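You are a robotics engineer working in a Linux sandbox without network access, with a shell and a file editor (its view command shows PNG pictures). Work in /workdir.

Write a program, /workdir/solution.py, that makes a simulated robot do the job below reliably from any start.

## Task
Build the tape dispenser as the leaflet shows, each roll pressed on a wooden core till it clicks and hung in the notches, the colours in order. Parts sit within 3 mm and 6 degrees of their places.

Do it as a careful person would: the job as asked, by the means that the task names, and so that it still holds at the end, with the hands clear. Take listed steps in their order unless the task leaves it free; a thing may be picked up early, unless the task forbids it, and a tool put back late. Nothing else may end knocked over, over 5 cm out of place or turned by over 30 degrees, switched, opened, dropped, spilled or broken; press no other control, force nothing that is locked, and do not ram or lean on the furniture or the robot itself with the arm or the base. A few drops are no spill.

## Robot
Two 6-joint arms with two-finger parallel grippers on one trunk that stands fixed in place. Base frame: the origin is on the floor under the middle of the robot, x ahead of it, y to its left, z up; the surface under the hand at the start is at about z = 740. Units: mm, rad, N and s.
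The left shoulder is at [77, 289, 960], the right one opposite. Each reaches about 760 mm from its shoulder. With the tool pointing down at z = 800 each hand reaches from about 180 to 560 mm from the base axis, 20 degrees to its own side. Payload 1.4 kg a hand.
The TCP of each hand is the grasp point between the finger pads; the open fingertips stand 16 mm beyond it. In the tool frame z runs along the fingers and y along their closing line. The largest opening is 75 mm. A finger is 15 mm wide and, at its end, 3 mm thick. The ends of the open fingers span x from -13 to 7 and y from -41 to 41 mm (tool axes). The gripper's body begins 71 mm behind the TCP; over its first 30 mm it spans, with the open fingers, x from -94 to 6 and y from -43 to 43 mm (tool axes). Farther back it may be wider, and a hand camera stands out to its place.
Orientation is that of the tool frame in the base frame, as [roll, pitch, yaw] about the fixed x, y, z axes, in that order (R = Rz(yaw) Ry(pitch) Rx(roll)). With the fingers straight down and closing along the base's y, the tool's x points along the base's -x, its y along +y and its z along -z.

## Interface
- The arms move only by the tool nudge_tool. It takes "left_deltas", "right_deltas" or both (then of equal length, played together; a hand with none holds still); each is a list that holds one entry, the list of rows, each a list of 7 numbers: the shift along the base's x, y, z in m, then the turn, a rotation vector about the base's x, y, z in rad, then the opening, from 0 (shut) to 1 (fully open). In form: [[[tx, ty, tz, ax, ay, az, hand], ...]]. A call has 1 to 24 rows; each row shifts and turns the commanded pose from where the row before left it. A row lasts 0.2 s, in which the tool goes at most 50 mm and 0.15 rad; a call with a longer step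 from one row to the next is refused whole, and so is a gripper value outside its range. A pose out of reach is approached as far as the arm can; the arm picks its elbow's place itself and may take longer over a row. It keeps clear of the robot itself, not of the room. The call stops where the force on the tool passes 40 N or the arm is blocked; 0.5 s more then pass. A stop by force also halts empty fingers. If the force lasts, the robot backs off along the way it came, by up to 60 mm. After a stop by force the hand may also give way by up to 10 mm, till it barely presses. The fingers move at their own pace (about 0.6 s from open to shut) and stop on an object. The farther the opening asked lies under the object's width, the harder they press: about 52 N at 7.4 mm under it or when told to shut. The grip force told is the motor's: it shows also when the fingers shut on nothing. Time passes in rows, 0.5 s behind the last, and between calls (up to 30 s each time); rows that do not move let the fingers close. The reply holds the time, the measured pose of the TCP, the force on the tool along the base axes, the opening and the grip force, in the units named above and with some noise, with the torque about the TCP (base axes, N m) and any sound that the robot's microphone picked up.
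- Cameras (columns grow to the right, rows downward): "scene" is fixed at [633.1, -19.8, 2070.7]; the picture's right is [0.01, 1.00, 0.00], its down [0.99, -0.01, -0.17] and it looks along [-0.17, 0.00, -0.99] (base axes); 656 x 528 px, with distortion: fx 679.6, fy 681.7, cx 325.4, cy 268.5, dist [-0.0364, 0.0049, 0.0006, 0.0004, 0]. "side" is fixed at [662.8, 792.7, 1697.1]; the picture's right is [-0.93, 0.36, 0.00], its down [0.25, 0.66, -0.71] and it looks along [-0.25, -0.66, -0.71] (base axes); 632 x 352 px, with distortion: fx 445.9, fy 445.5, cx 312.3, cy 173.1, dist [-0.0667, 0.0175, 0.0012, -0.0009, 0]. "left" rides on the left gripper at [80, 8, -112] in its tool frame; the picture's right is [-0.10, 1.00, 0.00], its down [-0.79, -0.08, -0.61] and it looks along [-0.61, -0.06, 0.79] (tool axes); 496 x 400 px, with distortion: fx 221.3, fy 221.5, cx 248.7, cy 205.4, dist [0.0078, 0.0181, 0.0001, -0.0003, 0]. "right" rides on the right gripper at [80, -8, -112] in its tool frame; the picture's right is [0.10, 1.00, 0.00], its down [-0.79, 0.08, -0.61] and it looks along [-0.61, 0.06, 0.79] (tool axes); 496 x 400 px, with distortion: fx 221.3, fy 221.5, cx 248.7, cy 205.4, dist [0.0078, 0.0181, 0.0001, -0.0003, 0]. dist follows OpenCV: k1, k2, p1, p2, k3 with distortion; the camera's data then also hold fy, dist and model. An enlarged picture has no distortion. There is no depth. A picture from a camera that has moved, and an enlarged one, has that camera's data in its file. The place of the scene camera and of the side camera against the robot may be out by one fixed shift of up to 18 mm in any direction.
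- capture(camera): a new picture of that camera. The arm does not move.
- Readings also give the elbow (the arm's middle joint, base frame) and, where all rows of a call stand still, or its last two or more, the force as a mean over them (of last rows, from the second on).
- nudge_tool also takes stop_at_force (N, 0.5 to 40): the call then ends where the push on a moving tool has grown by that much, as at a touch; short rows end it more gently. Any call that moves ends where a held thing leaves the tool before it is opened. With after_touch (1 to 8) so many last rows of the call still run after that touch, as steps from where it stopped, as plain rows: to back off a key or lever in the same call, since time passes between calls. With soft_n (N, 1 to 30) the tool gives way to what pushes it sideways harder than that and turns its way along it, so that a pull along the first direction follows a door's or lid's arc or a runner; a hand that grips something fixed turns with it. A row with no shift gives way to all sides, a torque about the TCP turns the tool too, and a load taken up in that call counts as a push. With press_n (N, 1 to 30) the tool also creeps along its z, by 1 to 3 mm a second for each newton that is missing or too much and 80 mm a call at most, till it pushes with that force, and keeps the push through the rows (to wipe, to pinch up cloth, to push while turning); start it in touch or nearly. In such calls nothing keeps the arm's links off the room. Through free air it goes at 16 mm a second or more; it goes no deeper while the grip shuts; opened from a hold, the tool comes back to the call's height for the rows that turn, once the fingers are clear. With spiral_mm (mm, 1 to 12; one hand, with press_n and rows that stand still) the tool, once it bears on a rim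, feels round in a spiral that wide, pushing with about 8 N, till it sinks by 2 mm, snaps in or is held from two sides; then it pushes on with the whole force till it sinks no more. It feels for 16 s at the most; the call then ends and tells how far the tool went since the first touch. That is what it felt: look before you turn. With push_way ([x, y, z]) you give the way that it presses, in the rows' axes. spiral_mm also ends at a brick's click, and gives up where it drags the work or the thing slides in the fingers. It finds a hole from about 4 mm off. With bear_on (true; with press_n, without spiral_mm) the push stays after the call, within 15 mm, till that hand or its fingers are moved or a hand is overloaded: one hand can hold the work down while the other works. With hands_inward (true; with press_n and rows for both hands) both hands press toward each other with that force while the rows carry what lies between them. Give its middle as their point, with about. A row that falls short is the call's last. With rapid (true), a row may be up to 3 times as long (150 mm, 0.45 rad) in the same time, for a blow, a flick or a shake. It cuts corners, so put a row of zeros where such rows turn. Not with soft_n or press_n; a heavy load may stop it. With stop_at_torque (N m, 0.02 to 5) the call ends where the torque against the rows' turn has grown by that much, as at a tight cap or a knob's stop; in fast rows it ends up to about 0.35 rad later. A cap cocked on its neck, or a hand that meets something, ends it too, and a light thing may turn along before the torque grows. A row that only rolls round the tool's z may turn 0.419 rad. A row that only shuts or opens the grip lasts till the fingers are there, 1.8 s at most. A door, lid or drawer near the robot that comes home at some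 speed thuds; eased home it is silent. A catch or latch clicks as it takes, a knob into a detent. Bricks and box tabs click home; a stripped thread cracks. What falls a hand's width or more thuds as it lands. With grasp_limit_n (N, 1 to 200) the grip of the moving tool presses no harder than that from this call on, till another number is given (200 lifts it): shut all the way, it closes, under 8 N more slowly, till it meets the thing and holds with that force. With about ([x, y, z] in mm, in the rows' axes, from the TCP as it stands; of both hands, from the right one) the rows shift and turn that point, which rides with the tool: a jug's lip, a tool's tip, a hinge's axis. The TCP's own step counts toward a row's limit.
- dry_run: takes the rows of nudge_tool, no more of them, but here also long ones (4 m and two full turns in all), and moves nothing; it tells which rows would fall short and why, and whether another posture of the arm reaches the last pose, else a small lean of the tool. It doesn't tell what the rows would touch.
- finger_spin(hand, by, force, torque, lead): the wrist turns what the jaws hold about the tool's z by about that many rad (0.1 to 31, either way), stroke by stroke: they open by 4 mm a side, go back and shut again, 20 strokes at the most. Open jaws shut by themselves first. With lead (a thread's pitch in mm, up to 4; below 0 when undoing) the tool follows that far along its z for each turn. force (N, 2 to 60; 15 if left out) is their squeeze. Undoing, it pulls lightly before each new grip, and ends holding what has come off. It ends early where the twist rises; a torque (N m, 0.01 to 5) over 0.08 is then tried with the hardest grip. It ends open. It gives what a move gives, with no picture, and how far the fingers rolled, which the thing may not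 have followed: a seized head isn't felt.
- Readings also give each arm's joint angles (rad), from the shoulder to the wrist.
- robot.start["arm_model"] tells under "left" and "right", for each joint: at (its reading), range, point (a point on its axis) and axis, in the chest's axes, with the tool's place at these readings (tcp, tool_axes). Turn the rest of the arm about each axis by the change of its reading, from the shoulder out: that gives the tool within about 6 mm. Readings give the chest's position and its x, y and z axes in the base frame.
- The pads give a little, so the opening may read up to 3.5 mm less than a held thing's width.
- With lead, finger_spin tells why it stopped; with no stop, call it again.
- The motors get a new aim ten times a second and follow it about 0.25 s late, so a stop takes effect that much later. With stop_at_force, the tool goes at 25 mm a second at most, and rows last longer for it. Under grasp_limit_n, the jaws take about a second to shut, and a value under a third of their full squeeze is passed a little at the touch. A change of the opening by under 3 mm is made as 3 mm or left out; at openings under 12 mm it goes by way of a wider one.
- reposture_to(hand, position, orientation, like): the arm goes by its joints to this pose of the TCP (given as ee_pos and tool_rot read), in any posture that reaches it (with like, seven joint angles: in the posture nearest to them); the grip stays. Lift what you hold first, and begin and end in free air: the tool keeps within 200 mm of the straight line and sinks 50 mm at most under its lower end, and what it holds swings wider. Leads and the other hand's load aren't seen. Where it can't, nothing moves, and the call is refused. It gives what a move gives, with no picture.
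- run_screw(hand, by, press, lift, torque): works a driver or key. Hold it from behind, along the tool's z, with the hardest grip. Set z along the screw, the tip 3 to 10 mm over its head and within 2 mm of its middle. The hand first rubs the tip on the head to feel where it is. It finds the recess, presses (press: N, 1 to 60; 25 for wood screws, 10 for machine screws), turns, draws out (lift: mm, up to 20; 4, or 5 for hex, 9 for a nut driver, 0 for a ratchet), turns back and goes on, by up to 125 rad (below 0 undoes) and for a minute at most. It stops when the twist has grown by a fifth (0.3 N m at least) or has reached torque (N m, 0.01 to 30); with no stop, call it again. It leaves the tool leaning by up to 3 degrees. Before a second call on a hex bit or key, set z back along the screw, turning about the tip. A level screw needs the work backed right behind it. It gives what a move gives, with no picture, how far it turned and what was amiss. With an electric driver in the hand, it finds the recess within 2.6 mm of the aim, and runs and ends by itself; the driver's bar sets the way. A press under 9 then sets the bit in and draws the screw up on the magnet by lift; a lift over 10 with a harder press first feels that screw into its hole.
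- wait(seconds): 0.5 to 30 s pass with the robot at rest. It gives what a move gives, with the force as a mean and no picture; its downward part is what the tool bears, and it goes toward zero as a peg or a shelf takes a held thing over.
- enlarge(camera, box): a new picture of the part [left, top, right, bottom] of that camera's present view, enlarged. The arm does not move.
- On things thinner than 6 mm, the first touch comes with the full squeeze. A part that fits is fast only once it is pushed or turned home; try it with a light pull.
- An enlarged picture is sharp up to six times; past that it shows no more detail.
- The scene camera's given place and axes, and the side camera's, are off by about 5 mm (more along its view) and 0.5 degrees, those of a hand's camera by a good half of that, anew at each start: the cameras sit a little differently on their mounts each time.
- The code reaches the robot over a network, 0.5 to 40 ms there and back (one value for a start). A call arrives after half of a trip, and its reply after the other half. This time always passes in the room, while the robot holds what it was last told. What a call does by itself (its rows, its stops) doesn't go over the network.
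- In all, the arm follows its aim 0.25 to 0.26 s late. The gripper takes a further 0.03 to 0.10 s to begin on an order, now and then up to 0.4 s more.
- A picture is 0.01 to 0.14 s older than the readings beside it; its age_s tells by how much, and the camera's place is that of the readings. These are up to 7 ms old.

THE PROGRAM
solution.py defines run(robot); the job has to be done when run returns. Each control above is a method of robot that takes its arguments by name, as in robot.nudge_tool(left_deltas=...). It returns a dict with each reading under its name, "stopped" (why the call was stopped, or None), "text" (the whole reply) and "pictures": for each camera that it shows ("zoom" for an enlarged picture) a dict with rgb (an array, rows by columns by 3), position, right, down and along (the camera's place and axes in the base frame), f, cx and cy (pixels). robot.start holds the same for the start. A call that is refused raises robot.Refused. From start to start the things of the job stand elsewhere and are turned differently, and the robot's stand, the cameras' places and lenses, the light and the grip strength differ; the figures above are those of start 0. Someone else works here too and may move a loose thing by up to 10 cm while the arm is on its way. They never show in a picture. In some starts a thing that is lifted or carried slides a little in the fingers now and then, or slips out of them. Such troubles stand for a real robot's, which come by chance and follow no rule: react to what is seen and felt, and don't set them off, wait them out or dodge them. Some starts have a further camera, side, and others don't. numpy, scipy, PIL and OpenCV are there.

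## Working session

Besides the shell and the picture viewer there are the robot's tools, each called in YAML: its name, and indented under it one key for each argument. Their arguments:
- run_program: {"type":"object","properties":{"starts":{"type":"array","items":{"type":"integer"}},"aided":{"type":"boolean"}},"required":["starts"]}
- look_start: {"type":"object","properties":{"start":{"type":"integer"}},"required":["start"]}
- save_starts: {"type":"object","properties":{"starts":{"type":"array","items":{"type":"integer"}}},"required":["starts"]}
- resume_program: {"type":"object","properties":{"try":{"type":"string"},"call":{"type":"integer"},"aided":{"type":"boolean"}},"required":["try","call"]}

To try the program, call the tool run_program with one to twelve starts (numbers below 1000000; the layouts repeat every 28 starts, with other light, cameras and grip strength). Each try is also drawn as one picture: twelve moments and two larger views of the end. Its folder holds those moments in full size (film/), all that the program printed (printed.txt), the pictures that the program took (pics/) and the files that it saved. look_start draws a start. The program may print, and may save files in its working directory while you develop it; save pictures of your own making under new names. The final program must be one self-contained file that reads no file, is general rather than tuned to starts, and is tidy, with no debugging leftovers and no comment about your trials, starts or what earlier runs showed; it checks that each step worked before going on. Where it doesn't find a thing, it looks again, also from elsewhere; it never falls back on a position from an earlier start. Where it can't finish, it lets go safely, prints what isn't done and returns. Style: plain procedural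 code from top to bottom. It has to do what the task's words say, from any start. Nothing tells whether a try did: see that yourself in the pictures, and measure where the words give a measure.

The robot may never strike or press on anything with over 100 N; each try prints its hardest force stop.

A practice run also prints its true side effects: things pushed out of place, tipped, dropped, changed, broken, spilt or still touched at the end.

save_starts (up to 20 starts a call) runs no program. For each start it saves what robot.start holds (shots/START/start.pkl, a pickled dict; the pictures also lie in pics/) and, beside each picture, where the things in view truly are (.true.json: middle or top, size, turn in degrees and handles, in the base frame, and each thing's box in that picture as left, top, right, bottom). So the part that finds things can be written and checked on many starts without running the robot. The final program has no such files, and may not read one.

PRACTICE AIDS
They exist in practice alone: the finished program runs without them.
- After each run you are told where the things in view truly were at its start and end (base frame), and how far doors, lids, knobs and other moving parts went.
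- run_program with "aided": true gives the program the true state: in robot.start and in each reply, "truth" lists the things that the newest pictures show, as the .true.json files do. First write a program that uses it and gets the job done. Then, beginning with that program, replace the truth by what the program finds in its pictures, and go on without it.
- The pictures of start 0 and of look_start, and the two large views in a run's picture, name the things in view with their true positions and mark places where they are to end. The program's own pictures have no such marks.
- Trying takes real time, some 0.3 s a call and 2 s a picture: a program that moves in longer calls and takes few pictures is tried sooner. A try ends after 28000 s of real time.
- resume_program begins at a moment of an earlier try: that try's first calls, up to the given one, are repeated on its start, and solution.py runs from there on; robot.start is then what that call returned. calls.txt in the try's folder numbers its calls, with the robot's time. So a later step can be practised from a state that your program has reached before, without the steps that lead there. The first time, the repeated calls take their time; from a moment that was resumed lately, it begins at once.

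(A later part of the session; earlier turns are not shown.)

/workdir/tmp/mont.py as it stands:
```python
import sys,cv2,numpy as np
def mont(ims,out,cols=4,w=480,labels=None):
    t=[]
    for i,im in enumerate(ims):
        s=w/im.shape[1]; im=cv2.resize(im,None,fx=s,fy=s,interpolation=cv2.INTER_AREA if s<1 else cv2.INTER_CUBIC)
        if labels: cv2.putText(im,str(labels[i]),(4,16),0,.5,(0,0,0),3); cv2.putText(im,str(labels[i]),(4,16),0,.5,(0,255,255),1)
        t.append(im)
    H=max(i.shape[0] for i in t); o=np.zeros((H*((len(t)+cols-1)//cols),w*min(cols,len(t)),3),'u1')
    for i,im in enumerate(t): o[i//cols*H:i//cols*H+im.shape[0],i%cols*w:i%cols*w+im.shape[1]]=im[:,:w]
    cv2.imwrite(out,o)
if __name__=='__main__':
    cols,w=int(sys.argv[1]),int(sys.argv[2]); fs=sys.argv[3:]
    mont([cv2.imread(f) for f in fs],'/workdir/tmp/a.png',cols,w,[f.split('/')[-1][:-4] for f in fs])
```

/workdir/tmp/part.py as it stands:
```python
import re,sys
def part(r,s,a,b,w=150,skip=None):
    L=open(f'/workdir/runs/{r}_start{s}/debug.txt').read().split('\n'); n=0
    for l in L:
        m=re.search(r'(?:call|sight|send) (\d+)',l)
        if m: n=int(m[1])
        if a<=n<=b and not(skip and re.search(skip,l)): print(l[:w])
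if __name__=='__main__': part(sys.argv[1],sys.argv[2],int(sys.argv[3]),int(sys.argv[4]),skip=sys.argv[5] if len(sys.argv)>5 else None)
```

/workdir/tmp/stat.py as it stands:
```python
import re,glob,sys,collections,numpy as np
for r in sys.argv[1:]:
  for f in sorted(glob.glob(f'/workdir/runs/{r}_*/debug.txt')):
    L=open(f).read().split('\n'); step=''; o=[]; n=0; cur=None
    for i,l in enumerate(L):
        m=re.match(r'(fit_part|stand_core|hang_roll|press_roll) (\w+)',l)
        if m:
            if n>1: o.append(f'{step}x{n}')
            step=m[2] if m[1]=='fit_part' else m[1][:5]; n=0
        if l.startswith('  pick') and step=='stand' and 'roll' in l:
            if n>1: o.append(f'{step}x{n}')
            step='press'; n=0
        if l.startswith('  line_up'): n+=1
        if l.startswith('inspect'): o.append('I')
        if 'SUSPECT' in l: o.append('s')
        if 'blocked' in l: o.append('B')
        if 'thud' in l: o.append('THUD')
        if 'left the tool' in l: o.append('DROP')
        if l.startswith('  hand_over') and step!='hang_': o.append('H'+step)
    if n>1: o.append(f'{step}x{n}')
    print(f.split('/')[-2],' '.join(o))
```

run_program:
  starts: [1014,1015,1019,500,501,502,503,492,493,494,495,496]
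  aided: true

```text
start 1014: the program ran to its end; ended at 958 s after 590 calls; force stops 0; side effects: none; picture: runs/044_start1014/film.png
truly, at the start (base frame, mm): dispenser base middle [505.0, -60.0, 748.0], turned -90.0 degrees; notched cheek middle [515.0, 217.0, 772.0], turned -90.0 degrees; notched cheek middle [515.0, 181.0, 772.0], turned -90.0 degrees; notched cheek middle [515.0, 145.0, 772.0], turned -90.0 degrees; notched cheek middle [515.0, 109.0, 772.0], turned -90.0 degrees; notched cheek middle [515.0, 73.0, 772.0], turned -90.0 degrees; combed rail middle [405.0, 130.0, 757.0], turned -90.0 degrees; wooden core middle [462.0, -167.0, 756.0], turned -24.0 degrees; wooden core middle [356.0, -1.0, 754.0], turned -81.0 degrees; wooden core middle [331.0, 91.0, 754.0], turned -62.0 degrees; wooden core middle [518.0, -371.0, 754.0], turned 131.0 degrees; red tape roll middle [408.0, -83.0, 747.0], turned 84.0 degrees; yellow tape roll middle [373.0, -194.0, 747.0], turned -19.0 degrees; green tape roll middle [676.0, -376.0, 747.0], turned -156.0 degrees; blue tape roll middle [358.0, -273.0, 747.0], turned -125.0 degrees; front cover middle [397.0, -554.0, 755.0], turned -89.0 degrees
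truly, at the end (base frame, mm): dispenser base middle [505.0, -60.0, 748.0], turned -90.0 degrees; notched cheek middle [504.0, -2.0, 775.0], turned -90.0 degrees; notched cheek middle [504.0, -31.0, 774.0], turned -90.0 degrees; notched cheek middle [505.0, -60.0, 774.0], turned -90.0 degrees; notched cheek middle [504.0, -88.0, 774.0], turned -90.0 degrees; notched cheek middle [504.0, -117.0, 774.0], turned -90.0 degrees; combed rail middle [471.0, -60.0, 786.0], turned -90.0 degrees; wooden core middle [517.0, -102.0, 786.0], turned 0.0 degrees; wooden core middle [516.0, -16.0, 786.0], turned 180.0 degrees; wooden core middle [517.0, -74.0, 786.0], turned 180.0 degrees; wooden core middle [517.0, -46.0, 786.0], turned 1.0 degrees; red tape roll middle [516.0, -16.0, 786.0], turned 0.0 degrees; yellow tape roll middle [517.0, -46.0, 786.0], turned -179.0 degrees; green tape roll middle [517.0, -74.0, 786.0], turned 180.0 degrees; blue tape roll middle [517.0, -102.0, 786.0], turned 0.0 degrees; front cover middle [397.0, -554.0, 755.0], turned -89.0 degrees
[552] mishap: the blue roll does not sit in the base
[560] mishap: no hand can take the blue roll
[566] mishap: no hand can take the blue roll
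[572] mishap: no hand can take the blue roll
[578] mishap: no hand can take the blue roll
[584] mishap: no hand can take the blue roll
[590] not done: hanging the blue roll

start 1015: the program ran to its end; ended at 1100 s after 633 calls; force stops 0; side effects: none; picture: runs/044_start1015/film.png
truly, at the start (base frame, mm): dispenser base middle [436.0, 92.0, 748.0], turned -36.0 degrees; notched cheek middle [694.0, 178.0, 772.0], turned -135.0 degrees; notched cheek middle [669.0, 153.0, 772.0], turned -135.0 degrees; notched cheek middle [643.0, 128.0, 772.0], turned -135.0 degrees; notched cheek middle [618.0, 102.0, 772.0], turned -135.0 degrees; notched cheek middle [593.0, 77.0, 772.0], turned -135.0 degrees; combed rail middle [555.0, 195.0, 757.0], turned -135.0 degrees; wooden core middle [549.0, -5.0, 754.0], turned -32.0 degrees; wooden core middle [414.0, -322.0, 754.0], turned -95.0 degrees; wooden core middle [402.0, -61.0, 754.0], turned -8.0 degrees; wooden core middle [329.0, 51.0, 754.0], turned -102.0 degrees; red tape roll middle [302.0, -235.0, 747.0], turned -119.0 degrees; yellow tape roll middle [287.0, -16.0, 747.0], turned -125.0 degrees; green tape roll middle [374.0, -394.0, 747.0], turned 148.0 degrees; blue tape roll middle [234.0, -84.0, 747.0], turned -121.0 degrees; pink paper block middle [232.0, -333.0, 755.0], turned -136.0 degrees
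truly, at the end (base frame, mm): dispenser base middle [436.0, 92.0, 748.0], turned -36.0 degrees; notched cheek middle [389.0, 126.0, 774.0], turned -36.0 degrees; notched cheek middle [413.0, 109.0, 774.0], turned -36.0 degrees; notched cheek middle [436.0, 92.0, 774.0], turned -36.0 degrees; notched cheek middle [459.0, 75.0, 774.0], turned -36.0 degrees; notched cheek middle [482.0, 58.0, 774.0], turned -36.0 degrees; combed rail middle [416.0, 65.0, 786.0], turned -36.0 degrees; wooden core middle [455.0, 92.0, 786.0], turned -126.0 degrees; wooden core middle [479.0, 76.0, 786.0], turned -126.0 degrees; wooden core middle [408.0, 126.0, 786.0], turned -126.0 degrees; wooden core middle [432.0, 110.0, 786.0], turned -126.0 degrees; red tape roll middle [408.0, 126.0, 786.0], turned -126.0 degrees; yellow tape roll middle [432.0, 110.0, 786.0], turned 54.0 degrees; green tape roll middle [455.0, 92.0, 786.0], turned -126.0 degrees; blue tape roll middle [479.0, 76.0, 786.0], turned -126.0 degrees; green paper block middle [163.0, -380.0, 755.0], turned -136.0 degrees
[633] the dispenser is built

start 1019: the program ran to its end; ended at 1084 s after 621 calls; force stops 0; side effects: none; picture: runs/044_start1019/film.png
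truly, at the start (base frame, mm): dispenser base middle [480.0, 83.0, 748.0], turned -126.0 degrees; notched cheek middle [730.0, 214.0, 772.0], turned -135.0 degrees; notched cheek middle [704.0, 188.0, 772.0], turned -135.0 degrees; notched cheek middle [679.0, 163.0, 772.0], turned -135.0 degrees; notched cheek middle [653.0, 137.0, 772.0], turned -135.0 degrees; notched cheek middle [628.0, 112.0, 772.0], turned -135.0 degrees; combed rail middle [590.0, 230.0, 757.0], turned -135.0 degrees; wooden core middle [332.0, -84.0, 756.0], turned 55.0 degrees; wooden core middle [533.0, -41.0, 754.0], turned 38.0 degrees; wooden core middle [543.0, 279.0, 754.0], turned 102.0 degrees; wooden core middle [470.0, -311.0, 754.0], turned 165.0 degrees; red tape roll middle [343.0, -222.0, 747.0], turned -160.0 degrees; yellow tape roll middle [384.0, 139.0, 747.0], turned -152.0 degrees; green tape roll middle [235.0, -139.0, 747.0], turned -160.0 degrees; blue tape roll middle [300.0, 3.0, 747.0], turned -157.0 degrees; pink paper block middle [268.0, -298.0, 755.0], turned -136.0 degrees
truly, at the end (base frame, mm): dispenser base middle [479.0, 84.0, 748.0], turned -126.0 degrees; notched cheek middle [513.0, 130.0, 774.0], turned -126.0 degrees; notched cheek middle [496.0, 107.0, 774.0], turned -126.0 degrees; notched cheek middle [478.0, 84.0, 774.0], turned -126.0 degrees; notched cheek middle [461.0, 61.0, 774.0], turned -126.0 degrees; notched cheek middle [444.0, 37.0, 774.0], turned -126.0 degrees; combed rail middle [452.0, 103.0, 786.0], turned -126.0 degrees; wooden core middle [514.0, 111.0, 786.0], turned 144.0 degrees; wooden core middle [480.0, 65.0, 786.0], turned -36.0 degrees; wooden core middle [497.0, 88.0, 786.0], turned -36.0 degrees; wooden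 core middle [462.0, 41.0, 786.0], turned 144.0 degrees; red tape roll middle [514.0, 111.0, 786.0], turned -36.0 degrees; yellow tape roll middle [497.0, 88.0, 786.0], turned 144.0 degrees; green tape roll middle [480.0, 65.0, 786.0], turned -36.0 degrees; blue tape roll middle [462.0, 41.0, 786.0], turned -36.0 degrees; leaflet middle [177.0, -587.0, 873.0], turned -135.0 degrees
[376] mishap: the yellow roll cannot be handed over
[384] mishap: the yellow roll cannot be handed over
[621] the dispenser is built

start 500: the program ran to its end; ended at 983 s after 547 calls; force stops 0; side effects: none; picture: runs/044_start500/film.png
truly, at the start (base frame, mm): dispenser base middle [467.0, -63.0, 748.0], turned -132.0 degrees; notched cheek middle [659.0, 143.0, 772.0], turned -135.0 degrees; notched cheek middle [634.0, 117.0, 772.0], turned -135.0 degrees; notched cheek middle [608.0, 92.0, 772.0], turned -135.0 degrees; notched cheek middle [583.0, 66.0, 772.0], turned -135.0 degrees; notched cheek middle [557.0, 41.0, 772.0], turned -135.0 degrees; combed rail middle [520.0, 159.0, 757.0], turned -135.0 degrees; wooden core middle [388.0, -179.0, 761.0], turned -135.0 degrees; wooden core middle [336.0, -315.0, 754.0], turned -17.0 degrees; wooden core middle [366.0, -416.0, 754.0], turned 106.0 degrees; wooden core middle [280.0, -135.0, 756.0], turned -89.0 degrees; red tape roll middle [194.0, -195.0, 747.0], turned -113.0 degrees; yellow tape roll middle [368.0, 6.0, 747.0], turned -112.0 degrees; green tape roll middle [262.0, -14.0, 747.0], turned -57.0 degrees; blue tape roll middle [401.0, 95.0, 747.0], turned -163.0 degrees; leaflet middle [587.0, -177.0, 873.0], turned -135.0 degrees
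truly, at the end (base frame, mm): dispenser base middle [467.0, -63.0, 748.0], turned -132.0 degrees; notched cheek middle [506.0, -20.0, 775.0], turned -132.0 degrees; notched cheek middle [486.0, -41.0, 774.0], turned -132.0 degrees; notched cheek middle [467.0, -63.0, 774.0], turned -132.0 degrees; notched cheek middle [448.0, -84.0, 774.0], turned -132.0 degrees; notched cheek middle [429.0, -106.0, 775.0], turned -133.0 degrees; combed rail middle [443.0, -41.0, 786.0], turned -132.0 degrees; wooden core middle [506.0, -39.0, 786.0], turned -43.0 degrees; wooden core middle [486.0, -60.0, 786.0], turned 138.0 degrees; wooden core middle [447.0, -104.0, 786.0], turned 137.0 degrees; wooden core middle [466.0, -82.0, 786.0], turned 138.0 degrees; red tape roll middle [506.0, -39.0, 786.0], turned 137.0 degrees; yellow tape roll middle [486.0, -60.0, 786.0], turned 138.0 degrees; green tape roll middle [466.0, -82.0, 786.0], turned 138.0 degrees; blue tape roll middle [447.0, -104.0, 786.0], turned 137.0 degrees; leaflet middle [107.0, -658.0, 873.0], turned -135.0 degrees
[547] the dispenser is built

start 501: the program ran to its end; ended at 1008 s after 603 calls; force stops 0; side effects: none; picture: runs/044_start501/film.png
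truly, at the start (base frame, mm): dispenser base middle [511.0, -83.0, 748.0], turned -138.0 degrees; notched cheek middle [694.0, 107.0, 772.0], turned -135.0 degrees; notched cheek middle [669.0, 82.0, 772.0], turned -135.0 degrees; notched cheek middle [643.0, 57.0, 772.0], turned -135.0 degrees; notched cheek middle [618.0, 31.0, 772.0], turned -135.0 degrees; notched cheek middle [593.0, 6.0, 772.0], turned -135.0 degrees; combed rail middle [555.0, 124.0, 757.0], turned -135.0 degrees; wooden core middle [347.0, 19.0, 754.0], turned -179.0 degrees; wooden core middle [327.0, -88.0, 754.0], turned -92.0 degrees; wooden core middle [425.0, -394.0, 754.0], turned 117.0 degrees; wooden core middle [353.0, -433.0, 754.0], turned -93.0 degrees; red tape roll middle [346.0, -333.0, 747.0], turned -55.0 degrees; yellow tape roll middle [437.0, 69.0, 747.0], turned 76.0 degrees; green tape roll middle [234.0, -268.0, 747.0], turned -40.0 degrees; blue tape roll middle [262.0, -160.0, 747.0], turned -128.0 degrees; leaflet middle [623.0, -213.0, 873.0], turned -135.0 degrees
truly, at the end (base frame, mm): dispenser base middle [511.0, -83.0, 748.0], turned -138.0 degrees; notched cheek middle [554.0, -44.0, 775.0], turned -138.0 degrees; notched cheek middle [532.0, -63.0, 774.0], turned -138.0 degrees; notched cheek middle [511.0, -82.0, 774.0], turned -139.0 degrees; notched cheek middle [489.0, -101.0, 774.0], turned -138.0 degrees; notched cheek middle [467.0, -121.0, 774.0], turned -138.0 degrees; combed rail middle [489.0, -58.0, 786.0], turned -139.0 degrees; wooden core middle [529.0, -82.0, 786.0], turned 132.0 degrees; wooden core middle [551.0, -62.0, 786.0], turned 132.0 degrees; wooden core middle [485.0, -120.0, 786.0], turned -48.0 degrees; wooden core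 middle [507.0, -101.0, 786.0], turned -49.0 degrees; red tape roll middle [551.0, -62.0, 786.0], turned 132.0 degrees; yellow tape roll middle [529.0, -82.0, 786.0], turned 132.0 degrees; green tape roll middle [507.0, -101.0, 786.0], turned -49.0 degrees; blue tape roll middle [485.0, -120.0, 786.0], turned 132.0 degrees; green paper block middle [163.0, -451.0, 755.0], turned -136.0 degrees
[603] the dispenser is built

start 502: the program ran to its end; ended at 1005 s after 558 calls; force stops 0; side effects: none; picture: runs/044_start502/film.png
truly, at the start (base frame, mm): dispenser base middle [448.0, -18.0, 748.0], turned -40.0 degrees; notched cheek middle [659.0, 143.0, 772.0], turned -135.0 degrees; notched cheek middle [634.0, 118.0, 772.0], turned -135.0 degrees; notched cheek middle [608.0, 92.0, 772.0], turned -135.0 degrees; notched cheek middle [583.0, 67.0, 772.0], turned -135.0 degrees; notched cheek middle [557.0, 41.0, 772.0], turned -135.0 degrees; combed rail middle [520.0, 159.0, 757.0], turned -135.0 degrees; wooden core middle [404.0, 133.0, 754.0], turned -130.0 degrees; wooden core middle [244.0, -218.0, 754.0], turned 104.0 degrees; wooden core middle [425.0, -129.0, 754.0], turned -148.0 degrees; wooden core middle [275.0, -126.0, 754.0], turned 158.0 degrees; red tape roll middle [285.0, -284.0, 747.0], turned -122.0 degrees; yellow tape roll middle [306.0, -59.0, 747.0], turned -132.0 degrees; green tape roll middle [331.0, -357.0, 747.0], turned -167.0 degrees; blue tape roll middle [269.0, 2.0, 747.0], turned -123.0 degrees; leaflet middle [587.0, -177.0, 873.0], turned -135.0 degrees
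truly, at the end (base frame, mm): dispenser base middle [428.0, -2.0, 748.0], turned -135.0 degrees; notched cheek middle [469.0, 39.0, 775.0], turned -135.0 degrees; notched cheek middle [448.0, 19.0, 774.0], turned -135.0 degrees; notched cheek middle [428.0, -2.0, 774.0], turned -135.0 degrees; notched cheek middle [408.0, -23.0, 774.0], turned -135.0 degrees; notched cheek middle [388.0, -43.0, 774.0], turned -135.0 degrees; combed rail middle [405.0, 21.0, 786.0], turned -134.0 degrees; wooden core middle [406.0, -41.0, 786.0], turned -45.0 degrees; wooden core middle [447.0, 0.0, 786.0], turned -44.0 degrees; wooden core middle [467.0, 21.0, 786.0], turned 135.0 degrees; wooden core middle [426.0, -22.0, 786.0], turned 135.0 degrees; red tape roll middle [467.0, 21.0, 786.0], turned 135.0 degrees; yellow tape roll middle [447.0, 0.0, 786.0], turned 136.0 degrees; green tape roll middle [426.0, -22.0, 786.0], turned 135.0 degrees; blue tape roll middle [406.0, -41.0, 786.0], turned 135.0 degrees; leaflet middle [107.0, -658.0, 873.0], turned -135.0 degrees
[558] the dispenser is built

start 503: the program ran to its end; ended at 1029 s after 546 calls; force stops 0; side effects: none; picture: runs/044_start503/film.png
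truly, at the start (base frame, mm): dispenser base middle [363.0, 171.0, 748.0], turned -84.0 degrees; notched cheek middle [365.0, 467.0, 772.0], turned -90.0 degrees; notched cheek middle [365.0, 431.0, 772.0], turned -90.0 degrees; notched cheek middle [365.0, 395.0, 772.0], turned -90.0 degrees; notched cheek middle [365.0, 359.0, 772.0], turned -90.0 degrees; notched cheek middle [365.0, 323.0, 772.0], turned -90.0 degrees; combed rail middle [255.0, 380.0, 757.0], turned -90.0 degrees; wooden core middle [419.0, -122.0, 754.0], turned 54.0 degrees; wooden core middle [323.0, -108.0, 754.0], turned -2.0 degrees; wooden core middle [186.0, 56.0, 754.0], turned -42.0 degrees; wooden core middle [329.0, -28.0, 761.0], turned -90.0 degrees; red tape roll middle [541.0, -101.0, 747.0], turned -37.0 degrees; yellow tape roll middle [244.0, 252.0, 747.0], turned 117.0 degrees; green tape roll middle [261.0, -12.0, 747.0], turned 68.0 degrees; blue tape roll middle [226.0, 154.0, 747.0], turned -27.0 degrees; leaflet middle [541.0, 190.0, 873.0], turned -90.0 degrees
truly, at the end (base frame, mm): dispenser base middle [363.0, 171.0, 748.0], turned -84.0 degrees; notched cheek middle [356.0, 228.0, 774.0], turned -84.0 degrees; notched cheek middle [360.0, 200.0, 775.0], turned -84.0 degrees; notched cheek middle [363.0, 171.0, 775.0], turned -84.0 degrees; notched cheek middle [366.0, 142.0, 775.0], turned -84.0 degrees; notched cheek middle [369.0, 114.0, 775.0], turned -84.0 degrees; combed rail middle [330.0, 167.0, 786.0], turned -83.0 degrees; wooden core middle [376.0, 157.0, 786.0], turned 6.0 degrees; wooden core middle [373.0, 186.0, 786.0], turned -174.0 degrees; wooden core middle [380.0, 129.0, 786.0], turned -174.0 degrees; wooden core middle [370.0, 215.0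, 786.0], turned 6.0 degrees; red tape roll middle [370.0, 215.0, 786.0], turned 6.0 degrees; yellow tape roll middle [373.0, 186.0, 786.0], turned -174.0 degrees; green tape roll middle [376.0, 157.0, 786.0], turned 6.0 degrees; blue tape roll middle [380.0, 129.0, 786.0], turned 6.0 degrees; thumb nut middle [215.0, -464.0, 747.0], turned -90.0 degrees
[320] mishap: the yellow roll cannot be handed over
[329] mishap: the yellow roll cannot be handed over
[546] the dispenser is built

start 492: the program ran to its end; ended at 1049 s after 614 calls; force stops 0; side effects: none; picture: runs/044_start492/film.png
truly, at the start (base frame, mm): dispenser base middle [380.0, 63.0, 748.0], turned 1.0 degrees; notched cheek middle [465.0, 367.0, 772.0], turned -90.0 degrees; notched cheek middle [465.0, 331.0, 772.0], turned -90.0 degrees; notched cheek middle [465.0, 295.0, 772.0], turned -90.0 degrees; notched cheek middle [465.0, 259.0, 772.0], turned -90.0 degrees; notched cheek middle [465.0, 223.0, 772.0], turned -90.0 degrees; combed rail middle [355.0, 280.0, 757.0], turned -90.0 degrees; wooden core middle [412.0, 177.0, 754.0], turned -83.0 degrees; wooden core middle [495.0, 7.0, 754.0], turned -8.0 degrees; wooden core middle [579.0, -201.0, 754.0], turned 179.0 degrees; wooden core middle [305.0, 200.0, 754.0], turned -88.0 degrees; red tape roll middle [481.0, -210.0, 747.0], turned 54.0 degrees; yellow tape roll middle [316.0, -46.0, 747.0], turned -49.0 degrees; green tape roll middle [392.0, -202.0, 747.0], turned -90.0 degrees; blue tape roll middle [323.0, -130.0, 747.0], turned -73.0 degrees; leaflet middle [639.0, 102.0, 873.0], turned -89.0 degrees
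truly, at the end (base frame, mm): dispenser base middle [404.0, 69.0, 748.0], turned -91.0 degrees; notched cheek middle [404.0, 127.0, 774.0], turned -91.0 degrees; notched cheek middle [404.0, 98.0, 774.0], turned -91.0 degrees; notched cheek middle [403.0, 69.0, 774.0], turned -91.0 degrees; notched cheek middle [403.0, 40.0, 775.0], turned -91.0 degrees; notched cheek middle [402.0, 11.0, 775.0], turned -91.0 degrees; combed rail middle [370.0, 70.0, 786.0], turned -91.0 degrees; wooden core middle [414.0, 26.0, 786.0], turned 178.0 degrees; wooden core middle [415.0, 84.0, 786.0], turned 179.0 degrees; wooden core middle [415.0, 55.0, 786.0], turned 179.0 degrees; red tape roll middle [416.0, 112.0, 786.0], turned -1.0 degrees; yellow tape roll middle [415.0, 84.0, 786.0], turned 179.0 degrees; green tape roll middle [415.0, 55.0, 786.0], turned 179.0 degrees; blue tape roll middle [414.0, 26.0, 786.0], turned 178.0 degrees; orange paper block middle [335.0, -485.0, 755.0], turned -91.0 degrees; thumb nut middle [315.0, -564.0, 747.0], turned -90.0 degrees
[614] the dispenser is built

start 493: the program ran to its end; ended at 1004 s after 573 calls; force stops 0; side effects: none; picture: runs/044_start493/film.png
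truly, at the start (base frame, mm): dispenser base middle [401.0, -71.0, 748.0], turned -36.0 degrees; notched cheek middle [694.0, 37.0, 772.0], turned -135.0 degrees; notched cheek middle [669.0, 11.0, 772.0], turned -135.0 degrees; notched cheek middle [643.0, -14.0, 772.0], turned -135.0 degrees; notched cheek middle [618.0, -40.0, 772.0], turned -135.0 degrees; notched cheek middle [593.0, -65.0, 772.0], turned -135.0 degrees; combed rail middle [555.0, 53.0, 757.0], turned -135.0 degrees; wooden core middle [424.0, -285.0, 761.0], turned -135.0 degrees; wooden core middle [252.0, -386.0, 754.0], turned -59.0 degrees; wooden core middle [319.0, -158.0, 754.0], turned 158.0 degrees; wooden core middle [319.0, -288.0, 761.0], turned -135.0 degrees; red tape roll middle [404.0, -465.0, 747.0], turned -98.0 degrees; yellow tape roll middle [514.0, -157.0, 747.0], turned -36.0 degrees; green tape roll middle [195.0, -292.0, 747.0], turned -143.0 degrees; blue tape roll middle [453.0, 38.0, 747.0], turned 21.0 degrees; leaflet middle [623.0, -283.0, 873.0], turned -135.0 degrees
truly, at the end (base frame, mm): dispenser base middle [430.0, -100.0, 748.0], turned -135.0 degrees; notched cheek middle [470.0, -59.0, 774.0], turned -135.0 degrees; notched cheek middle [450.0, -79.0, 774.0], turned -135.0 degrees; notched cheek middle [429.0, -99.0, 774.0], turned -135.0 degrees; notched cheek middle [409.0, -120.0, 774.0], turned -135.0 degrees; notched cheek middle [389.0, -141.0, 774.0], turned -135.0 degrees; combed rail middle [406.0, -76.0, 786.0], turned -135.0 degrees; wooden core middle [448.0, -98.0, 786.0], turned -43.0 degrees; wooden core middle [408.0, -139.0, 786.0], turned 135.0 degrees; wooden core middle [427.0, -118.0, 786.0], turned -44.0 degrees; wooden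 core middle [469.0, -77.0, 786.0], turned -45.0 degrees; red tape roll middle [469.0, -77.0, 786.0], turned 135.0 degrees; yellow tape roll middle [448.0, -98.0, 786.0], turned -43.0 degrees; green tape roll middle [427.0, -118.0, 786.0], turned 136.0 degrees; blue tape roll middle [408.0, -139.0, 786.0], turned 135.0 degrees; green paper block middle [163.0, -522.0, 755.0], turned -136.0 degrees
[573] the dispenser is built

start 494: the program ran to its end; ended at 1039 s after 579 calls; force stops 0; side effects: none; picture: runs/044_start494/film.png
truly, at the start (base frame, mm): dispenser base middle [492.0, -28.0, 748.0], turned -128.0 degrees; notched cheek middle [694.0, 178.0, 772.0], turned -135.0 degrees; notched cheek middle [669.0, 153.0, 772.0], turned -135.0 degrees; notched cheek middle [643.0, 128.0, 772.0], turned -135.0 degrees; notched cheek middle [618.0, 102.0, 772.0], turned -135.0 degrees; notched cheek middle [593.0, 77.0, 772.0], turned -135.0 degrees; combed rail middle [555.0, 195.0, 757.0], turned -135.0 degrees; wooden core middle [343.0, 71.0, 754.0], turned -65.0 degrees; wooden core middle [311.0, -286.0, 754.0], turned -37.0 degrees; wooden core middle [468.0, 217.0, 754.0], turned -41.0 degrees; wooden core middle [248.0, -207.0, 754.0], turned 44.0 degrees; red tape roll middle [361.0, -326.0, 747.0], turned 55.0 degrees; yellow tape roll middle [279.0, -7.0, 747.0], turned -44.0 degrees; green tape roll middle [383.0, 7.0, 747.0], turned 38.0 degrees; blue tape roll middle [442.0, 75.0, 747.0], turned 56.0 degrees; pink paper block middle [232.0, -333.0, 755.0], turned -136.0 degrees
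truly, at the end (base frame, mm): dispenser base middle [492.0, -28.0, 748.0], turned -128.0 degrees; notched cheek middle [527.0, 18.0, 774.0], turned -128.0 degrees; notched cheek middle [509.0, -5.0, 774.0], turned -128.0 degrees; notched cheek middle [492.0, -28.0, 774.0], turned -128.0 degrees; notched cheek middle [474.0, -51.0, 774.0], turned -128.0 degrees; notched cheek middle [456.0, -74.0, 774.0], turned -128.0 degrees; combed rail middle [466.0, -8.0, 786.0], turned -128.0 degrees; wooden core middle [493.0, -48.0, 786.0], turned 143.0 degrees; wooden core middle [528.0, -1.0, 786.0], turned -38.0 degrees; wooden core middle [475.0, -70.0, 786.0], turned 142.0 degrees; wooden core middle [510.0, -24.0, 786.0], turned 142.0 degrees; red tape roll middle [528.0, -1.0, 786.0], turned 142.0 degrees; yellow tape roll middle [510.0, -24.0, 786.0], turned -38.0 degrees; green tape roll middle [493.0, -48.0, 786.0], turned -37.0 degrees; blue tape roll middle [475.0, -70.0, 786.0], turned -38.0 degrees; leaflet middle [142.0, -623.0, 873.0], turned -135.0 degrees
[579] the dispenser is built

start 495: the program ran to its end; ended at 1177 s after 664 calls; force stops 0; side effects: none; picture: runs/044_start495/film.png
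truly, at the start (base frame, mm): dispenser base middle [480.0, -57.0, 748.0], turned 122.0 degrees; notched cheek middle [694.0, 107.0, 772.0], turned -135.0 degrees; notched cheek middle [669.0, 82.0, 772.0], turned -135.0 degrees; notched cheek middle [643.0, 57.0, 772.0], turned -135.0 degrees; notched cheek middle [618.0, 31.0, 772.0], turned -135.0 degrees; notched cheek middle [593.0, 6.0, 772.0], turned -135.0 degrees; combed rail middle [555.0, 124.0, 757.0], turned -135.0 degrees; wooden core middle [346.0, 0.0, 754.0], turned -116.0 degrees; wooden core middle [313.0, -322.0, 754.0], turned -122.0 degrees; wooden core middle [414.0, -157.0, 756.0], turned 93.0 degrees; wooden core middle [319.0, -217.0, 761.0], turned -135.0 degrees; red tape roll middle [446.0, -397.0, 747.0], turned -70.0 degrees; yellow tape roll middle [324.0, -108.0, 747.0], turned -117.0 degrees; green tape roll middle [200.0, -239.0, 747.0], turned -135.0 degrees; blue tape roll middle [246.0, -143.0, 747.0], turned -135.0 degrees; pink paper block middle [232.0, -404.0, 755.0], turned -136.0 degrees
truly, at the end (base frame, mm): dispenser base middle [461.0, -38.0, 748.0], turned -134.0 degrees; notched cheek middle [501.0, 3.0, 774.0], turned -134.0 degrees; notched cheek middle [481.0, -18.0, 774.0], turned -135.0 degrees; notched cheek middle [461.0, -38.0, 774.0], turned -135.0 degrees; notched cheek middle [441.0, -59.0, 774.0], turned -135.0 degrees; notched cheek middle [420.0, -79.0, 774.0], turned -134.0 degrees; combed rail middle [437.0, -15.0, 786.0], turned -135.0 degrees; wooden core middle [458.0, -57.0, 786.0], turned 135.0 degrees; wooden core middle [480.0, -36.0, 786.0], turned 135.0 degrees; wooden core middle [438.0, -77.0, 786.0], turned -45.0 degrees; wooden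 core middle [500.0, -17.0, 786.0], turned 135.0 degrees; red tape roll middle [500.0, -17.0, 786.0], turned -45.0 degrees; yellow tape roll middle [480.0, -36.0, 786.0], turned 135.0 degrees; green tape roll middle [458.0, -57.0, 786.0], turned 135.0 degrees; blue tape roll middle [438.0, -77.0, 786.0], turned -45.0 degrees; green paper block middle [163.0, -451.0, 755.0], turned -136.0 degrees
[664] the dispenser is built

start 496: the program ran to its end; ended at 962 s after 561 calls; force stops 0; side effects: none; picture: runs/044_start496/film.png
truly, at the start (base frame, mm): dispenser base middle [457.0, -109.0, 748.0], turned -134.0 degrees; notched cheek middle [659.0, 72.0, 772.0], turned -135.0 degrees; notched cheek middle [634.0, 47.0, 772.0], turned -135.0 degrees; notched cheek middle [608.0, 21.0, 772.0], turned -135.0 degrees; notched cheek middle [583.0, -4.0, 772.0], turned -135.0 degrees; notched cheek middle [557.0, -30.0, 772.0], turned -135.0 degrees; combed rail middle [520.0, 88.0, 757.0], turned -135.0 degrees; wooden core middle [237.0, -161.0, 754.0], turned 78.0 degrees; wooden core middle [334.0, -303.0, 761.0], turned -135.0 degrees; wooden core middle [327.0, -147.0, 754.0], turned -143.0 degrees; wooden core middle [284.0, -252.0, 761.0], turned -135.0 degrees; red tape roll middle [298.0, -396.0, 747.0], turned 84.0 degrees; yellow tape roll middle [291.0, -73.0, 747.0], turned -86.0 degrees; green tape roll middle [192.0, -248.0, 747.0], turned -105.0 degrees; blue tape roll middle [393.0, -29.0, 747.0], turned 115.0 degrees; leaflet middle [587.0, -248.0, 873.0], turned -135.0 degrees
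truly, at the end (base frame, mm): dispenser base middle [456.0, -108.0, 748.0], turned -134.0 degrees; notched cheek middle [496.0, -66.0, 775.0], turned -134.0 degrees; notched cheek middle [476.0, -87.0, 774.0], turned -134.0 degrees; notched cheek middle [456.0, -108.0, 774.0], turned -134.0 degrees; notched cheek middle [436.0, -130.0, 774.0], turned -134.0 degrees; notched cheek middle [416.0, -150.0, 774.0], turned -134.0 degrees; combed rail middle [432.0, -86.0, 786.0], turned -133.0 degrees; wooden core middle [455.0, -128.0, 786.0], turned -43.0 degrees; wooden core middle [475.0, -106.0, 786.0], turned 138.0 degrees; wooden core middle [435.0, -148.0, 786.0], turned -44.0 degrees; wooden core middle [494.0, -85.0, 786.0], turned 136.0 degrees; red tape roll middle [494.0, -85.0, 786.0], turned -44.0 degrees; yellow tape roll middle [475.0, -106.0, 786.0], turned 138.0 degrees; green tape roll middle [455.0, -128.0, 786.0], turned 137.0 degrees; blue tape roll middle [435.0, -148.0, 786.0], turned -44.0 degrees; green paper block middle [128.0, -486.0, 755.0], turned -136.0 degrees
[561] the dispenser is built
```

```bash
cd /workdir; cp tmp/solution_043.py solution.py; python tmp/part.py 044 1014 535 562; echo; python tmp/part.py 044 1019 360 400 'fit |sight'; echo; python tmp/part.py 044 503 305 345 'fit |sight'; python tmp/stat.py 044
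```

```text
    sight 540 left n=183 jump [-0.5 0.4 -0.0 | 0.0 0.0 0.1] tcp [356.1 164.2 101. ] w 16.1
      fit blue roll 0.43/69 [-1.3 0.0 -0.7 | -0.0 -0.3 0.0] +- [0.9 0.1 1.4] ERR [-1.89 -0.27 -1.05] tilt 90/90.0
      fit blue roll 0.42/65 [-1.7 0.0 -1.3 | -0.0 -1.6 0.0] +- [3.2 0.1 2.8] ERR [-2.93 -0.28 -1.66] tilt 90/90.0
      hold [-0.6 0.0 0.2 | -0.0 -0.1 0.0] ERR [-0.5  -0.29 -0.3 ] tilt 90/90.0 
      fit base 0.77/111 [0.1 -0.4 0.0 | 0.0 -0.0 -0.2] +- [0.4 0.8 0.1] ERR [-0.83 -0.25 -0.24] tilt 0/0.1
      glide 6 q3 1.01 miss [1.6 0.5 4.0 | 0.1 -0.2 -0.2]
    sight 548 left n=175 jump [0.0 0.1 0.3 | 0.0 -0.0 0.0] tcp [356.9 163.8 100.9] w 16.1
      fit blue roll 0.39/69 [-1.0 0.0 -0.5 | -0.0 -0.2 0.0] +- [1.  0.1 1.4] ERR [-1.4  -0.13 -1.02] tilt 90/89.9
      fit blue roll 0.41/65 [-1.9 0.0 -1.2 | -0.0 -1.8 0.0] +- [3.3 0.1 2.9] ERR [-2.96 -0.14 -1.76] tilt 90/89.9
      hold [-0.6 0.0 0.2 | -0.0 -0.1 0.0] ERR [-0.32 -0.15 -0.53] tilt 90/89.9 
      fit base 0.75/109 [0.2 -0.2 0.0 | -0.0 -0.0 -0.1] +- [0.4 0.8 0.1] ERR [-0.66 -0.44 -0.23] tilt 0/0.1
   -> [-0.0 1.0 25.8 | 0.3 -0.1 0.0]
  bear_down left 0  (call 548, t 927, real 1682)
   -> [0.6 -0.9 0.3 | -0.2 0.2 -0.2] F [-2.  2.  1.]
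  let_go left base  (call 549, t 931, real 1688)
  confirm left blue roll  (call 551, t 934, real 1691)
    sight 552 left n=134 jump [0.2 -0.2 -0.1 | -0.0 0.0 -0.0] tcp [358.9 163.7 129. ] w 27.9
      fit base 0.49/18 [5.7 1.0 0.0 | 0.0 -0.0 -0.3] +- [0.5 1.3 0.1] ERR [ 5.05  0.63 -0.23] tilt 0/0.1
      fit blue roll 0.74/72 [-1.0 -6.1 -0.0 | -0.0 0.0 -0.0] +- [1.  0.3 0.1] ERR [ 0.4   0.52 -0.62] tilt 90/90.0
PRINT mishap: the blue roll does not sit in the base
look_again   (call 552, t 934, real 1692)
search   (call 560, t 943, real 1705)
hang_roll blue roll 43.5  (call 560, t 943, real 1705)
PRINT mishap: no hand can take the blue roll
look_again   (call 560, t 943, real 1709)

      hold [-0.1 -0.0 -1.6 | 0.0 -0.0 -0.0] ERR [0.25 0.45 0.34] tilt 0/0.3 
   -> tilt 10 w 46.4 in-hand [-0.1 -0.0 -1.6 | 0.0 -0.0 -0.0]
  line_up left False  (call 364, t 656, real 1303)
      hold [-0.1 0.0 -1.6 | -0.0 -0.0 -0.0] ERR [ 0.71  0.62 -0.25] tilt 0/0.2 
      hold [-0.1 -0.0 -1.6 | -0.0 -0.0 0.0] ERR [ 0.53  0.67 -0.03] tilt 0/0.1 
      hold [-0.1 -0.0 -1.6 | -0.0 -0.0 0.0] ERR [ 0.45 -0.   -0.22] tilt 0/0.2 
   -> [0.3 -0.0 19.2 | -0.2 -0.1 0.1]
  bear_down left 5  (call 370, t 661, real 1312)
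   -> [0.1 -0.1 0.4 | -0.2 -0.1 0.1] F [ 2. -2.  7.]
  bear_down left 15  (call 371, t 665, real 1317)
   -> [0.1 -1.1 -0.9 | -0.6 0.1 0.1] F [-1.  3. 13.]
  bear_down left 25  (call 372, t 668, real 1320)
      send 373 l lag [ -3 127  75  -5  -2   1] F [ 2 -3 21] w 46.4 heard: snap
   -> [0.4 -3.7 -3.7 | -0.7 -0.2 0.1] F [ 2. -3. 21.]
      hold [-0.2 0.0 -1.4 | -0.0 -0.2 -0.0] ERR [ 0.53 -0.31 -0.11] tilt 1/0.3 
hang_roll yellow roll -14.5  (call 376, t 674, real 1332)
  hand_over left  (call 376, t 674, real 1332)
PRINT mishap: the yellow roll cannot be handed over
look_again   (call 376, t 674, real 1335)
search   (call 384, t 686, real 1356)
hang_roll yellow roll -14.5  (call 384, t 686, real 1356)
  hand_over left  (call 384, t 686, real 1356)
PRINT mishap: the yellow roll cannot be handed over
  line_up left False  (call 384, t 686, real 1359)
      hold [-0.2 -0.0 -1.4 | 0.0 -0.2 0.0] ERR [-0.07  0.25  0.24] tilt 1/0.3 
      hold [-0.2 -0.0 -1.4 | -0.0 -0.2 0.0] ERR [-0.19  0.38 -0.24] tilt 1/0.4 
      hold [-0.2 0.0 -1.4 | 0.0 -0.2 0.0] ERR [-0.06  0.31 -0.48] tilt 0/0.1 
   -> [0.5 0.3 7.6 | 0.0 -0.1 -0.3]
  bear_down left 3.0  (call 392, t 704, real 1386)
   -> [0.4 0.0 -1.2 | -0.0 -0.1 -0.1] F [-2.  2.  4.]
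  let_go left jig  (call 393, t 707, real 1390)
      glide 50 q3 0.76 miss [-0.2 -0.8 -5.4 | -0.4 0.0 0.0]
  confirm left yellow roll  (call 395, t 710, real 1392)
look_again   (call 396, t 710, real 1393)

  line_up left False  (call 306, t 614, real 1352)
      hold [1.1 -0.0 1.0 | 0.0 -0.1 -0.0] ERR [ 0.88 -0.17 -0.75] tilt 0/0.1 
      hold [1.1 -0.0 1.0 | -0.0 -0.1 0.0] ERR [ 0.21 -0.33 -0.5 ] tilt 1/0.2 
      hold [1.1 -0.0 1.0 | -0.0 -0.1 -0.0] ERR [-0.05 -0.45 -0.87] tilt 0/0.2 
   -> [-0.6 -0.2 17.8 | 0.2 -0.0 0.1]
  bear_down left 5  (call 314, t 621, real 1362)
   -> [0.1 -0.1 0.7 | 0.3 -0.0 0.0] F [-0.  0.  6.]
  bear_down left 15  (call 315, t 625, real 1367)
   -> [-0.3 -0.4 -0.6 | -0.3 0.2 0.2] F [-2.  0. 13.]
  bear_down left 25  (call 316, t 628, real 1370)
      send 317 l lag [  4  95  39 -51   4   1] F [ 2 -1 17] w 46.5 heard: snap
   -> [0.2 -0.7 -1.6 | 0.1 -0.1 0.1] F [ 2. -1. 17.]
      hold [1.1 -0.0 1.1 | -0.0 -0.6 -0.0] ERR [ 0.59 -0.06 -0.47] tilt 0/0.7 
hang_roll yellow roll -14.5  (call 320, t 634, real 1379)
  hand_over left  (call 320, t 634, real 1379)
PRINT mishap: the yellow roll cannot be handed over
look_again   (call 320, t 634, real 1383)
search   (call 329, t 650, real 1411)
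hang_roll yellow roll -14.5  (call 329, t 650, real 1411)
  hand_over left  (call 329, t 650, real 1411)
PRINT mishap: the yellow roll cannot be handed over
  line_up left False  (call 329, t 650, real 1416)
      hold [1.1 -0.0 1.1 | 0.0 -0.6 -0.0] ERR [ 0.32 -0.26  0.15] tilt 0/0.5 
      hold [1.1 -0.0 1.1 | 0.0 -0.6 -0.0] ERR [ 0.03 -0.39  0.11] tilt 1/0.3 
      hold [1.1 -0.0 1.1 | -0.0 -0.6 0.0] ERR [ 0.08 -0.73  0.07] tilt 1/0.1 
   -> [-0.1 -0.6 5.9 | -0.1 0.0 -0.1]
  bear_down left 3.0  (call 337, t 672, real 1443)
   -> [0.5 0.2 -0.4 | -0.0 -0.1 0.1] F [-1.  1.  4.]
  let_go left jig  (call 338, t 675, real 1446)
  confirm left yellow roll  (call 340, t 678, real 1449)
look_again   (call 341, t 678, real 1450)
044_start1014 
044_start1015 
044_start1019 
044_start492 s s
044_start493 I pressx2
044_start494 I cheekx2
044_start495 s s s s s I cheekx2 I cheekx2
044_start496 
044_start500 
044_start501 
044_start502 
044_start503 I standx2
```

```bash
cd /workdir; cat tmp/lib.py; ls -t tmp/*.py | head -40; ls -d runs/0{35,39,40,41,42,44}_* | wc -l; df -h . | tail -1; nproc
```

```text
import sys,glob,pickle,json,time; sys.path.insert(0,'/workdir/tmp')
from mont import mont
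for _f in sorted(glob.glob('/workdir/src/*.py')): exec(compile(open(_f).read(),_f,'exec'))
np.set_printoptions(precision=2,suppress=True,linewidth=200)
def load_start(s): return pickle.load(open(f'/workdir/shots/{s}/start.pkl','rb'))
def truths(s):
    th={}
    for f in glob.glob(f'/workdir/shots/{s%28}/pics/*.true.json'):
        for t in json.load(open(f))['things']: th[(t['name'],tuple(t['centre']))]=t
    return list(th.values())
def bench_truth(s):
    r=[t for t in truths(s) if t['name']=='combed rail'][0]
    return flat(*r['centre'][:2],np.radians(r['yaw']),740)@shift(-125,-70)
def bgr(p): return np.clip(p.rgb[...,::-1],0,255).astype('u1').copy()
def ortho(p,low,high,step=1,z=0): return np.clip(sample(p.rgb,project(p,plane_points(low,high,step,z)))[::-1,:,::-1],0,255).astype('u1').copy()
def rect(p,O,U,V,ur,vr,res=.15,tick=5):
    us=np.arange(*ur,res);vs=np.arange(vr[1],vr[0],-res);A,B=np.meshgrid(us,vs)
    X=np.array(O,float)+A[...,None]*np.array(U,float)+B[...,None]*np.array(V,float)
    o=np.clip(sample(p.rgb,project(p,X))[...,::-1],0,255).astype('u1').copy()
    for a in np.arange(np.ceil(ur[0]/tick)*tick,ur[1],tick):
        for b in np.arange(np.ceil(vr[0]/tick)*tick,vr[1],tick):
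            cv2.circle(o,(int(round((a-ur[0])/res)),int(round((vr[1]-b)/res))),1,(255,0,255),-1)
        if a%(2*tick)==0: cv2.putText(o,'%d'%a,(int((a-ur[0])/res)-10,o.shape[0]-3),0,.4,(255,0,255),1)
    for b in np.arange(np.ceil(vr[0]/tick)*tick,vr[1],tick):
        if b%(2*tick)==0: cv2.putText(o,'%d'%b,(0,int((vr[1]-b)/res)+4),0,.4,(255,0,255),1)
    return o
def load_log(run,s=None):
    L=pickle.load(open(glob.glob(f'/workdir/runs/{run}*/log.pkl' if s is None else f'/workdir/runs/{run}_start{s}/log.pkl')[0],'rb'))
    for e in L:
        if 'pic' in e:
            p=e['pic']; p.rgb=cv2.imdecode(p.rgb,1)[...,::-1].astype('f4'); p.chroma=None; p.hand=hand_solids(p.pose@inverse(e['eye']),e['width']) if 'eye' in e else []
    return L
S15=[2,4,5,7,9,11,12,13,15,19,21,27]
def tiles_of(L): return [e['pic'] for e in L if e['kind']=='scene' and e['cam']=='scene'][1:7]
def mosaic(tiles,low=(-60,-60),high=(720,450),step=1,z=0):
    P=plane_points(low,high,step,z); out=np.zeros(P.shape[:2]+(3,),'f4'); best=np.full(P.shape[:2],0.)
    for p in tiles:
        px=project(p,P); d=np.minimum(px,p.size-1-px).min(-1); m=d>best; out[m]=sample(p.rgb,px)[m]; best[m]=d[m]
    return np.clip(out[::-1,:,::-1],0,255).astype('u1').copy()

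def overlay(p,things,k=2,crop=None,blockers=None):
    im=cv2.resize(bgr(p),None,fx=k,fy=k,interpolation=cv2.INTER_CUBIC); allp=[]
    for t in things:
        if t.shape.edges is None: continue
        S=edge_samples(p,t.shape,t.pose,[b for b in (things if blockers is None else blockers) if b is not t])
        for q in S.pixels: cv2.circle(im,tuple(np.rint((q+.5)*k-.5).astype(int)),1,(255,0,255),-1)
    if crop is not None:
        px=(project(p,apply(crop.pose,crop.shape.corners))+.5)*k; c=(px.min(0)+px.max(0))/2; r=np.ptp(px,axis=0).max()/2*1.3
        im=cv2.warpAffine(im,np.array([[1,0,r-c[0]],[0,1,r-c[1]]]).round(),(int(2*r),int(2*r)))
    return im
def scene_of(run,s):
    L=load_log(run,s); job.things=[]; job.scene=[e for e in L if e['kind']=='scene'][0]['pic']; T=tiles_of(L); find_mat(job.scene); refine_scene(T); return L,T

def things_of(e): return [new_thing(n,eval(s),p) for n,s,p in e['things'] if s]
def entry(L,n): return [e for e in L if e['kind']=='sight' and e['pic'].n==n][0]
def show(run,s,ns,cols=3,w=520,out='tmp/a.png',crop=None,k=2):
    L=load_log(run,s); ims=[]; lab=[]
    for n in ns:
        e=entry(L,n); p=e['pic']; TH=things_of(e)
        im=cv2.resize(bgr(p),None,fx=k,fy=k,interpolation=cv2.INTER_CUBIC); last=None
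        for f in e['fits']:
            sh=eval(f['shape']); p.pose=f['camera']; p.hand=hand_solids(p.pose@inverse(e['eye']),e['width'])
            S=edge_samples(p,sh,f['pose'],[b for b in TH if not(b.shape is sh and np.abs(b.pose-f['first']).max()<8)])
            for q in S.pixels: cv2.circle(im,tuple(np.rint((q+.5)*k-.5).astype(int)),1,(255,0,255) if f['name']==e['held'] else (255,255,0),-1)
            if crop and crop in f['name']: last=(project(p,apply(f['pose'],sh.corners))+.5)*k
        if not e['fits']: im=overlay(p,TH,k)
        if last is not None:
            c=(last.min(0)+last.max(0))/2; r=np.ptp(last,axis=0).max()/2*1.4
            im=cv2.warpAffine(im,np.array([[1,0,r-c[0]],[0,1,r-c[1]]]).round(),(int(2*r),int(2*r)))
        ims.append(im); lab.append(n)
    mont(ims,out,cols,w,lab)
def later_tiles(L,k):
    "k-th set of scene tiles (0 = first), posed; call scene_of first"
    T=[e['pic'] for e in L if e['kind']=='scene' and e['cam']=='scene'][1+6*k:7+6*k]
    for t in T: t.pose=job.scene.pose@inverse(job.scene.told)@t.told
    return T
tmp/solution_043.py
tmp/tidy.py
tmp/order.py
tmp/leaf5.py
tmp/leaf4.py
tmp/leaf3.py
tmp/mat3.py
tmp/mat2.py
tmp/reg3.py
tmp/c3.py
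tmp/leaf2.py
tmp/leaf.py
tmp/c2.py
tmp/nb.py
tmp/c1008.py
tmp/slides.py
tmp/basepick.py
tmp/fall3.py
tmp/reg2.py
tmp/reg1.py
tmp/cache.py
tmp/reg.py
tmp/miss2.py
tmp/miss.py
tmp/e1.py
tmp/kept.py
tmp/fall2.py
tmp/fall.py
tmp/lags.py
tmp/ins2.py
tmp/ins.py
tmp/stat.py
tmp/t_x.py
tmp/lib.py
tmp/part.py
tmp/t_plan.py
tmp/t_slide.py
tmp/mkhold.py
tmp/jumps.py
tmp/moves.py
36
/dev/vda        252G   15G   68G  18% /
2ls: cannot access 'runs/039_*': No such file or directory
ls: cannot access 'runs/040_*': No such file or directory
ls: cannot access 'runs/041_*': No such file or directory
```

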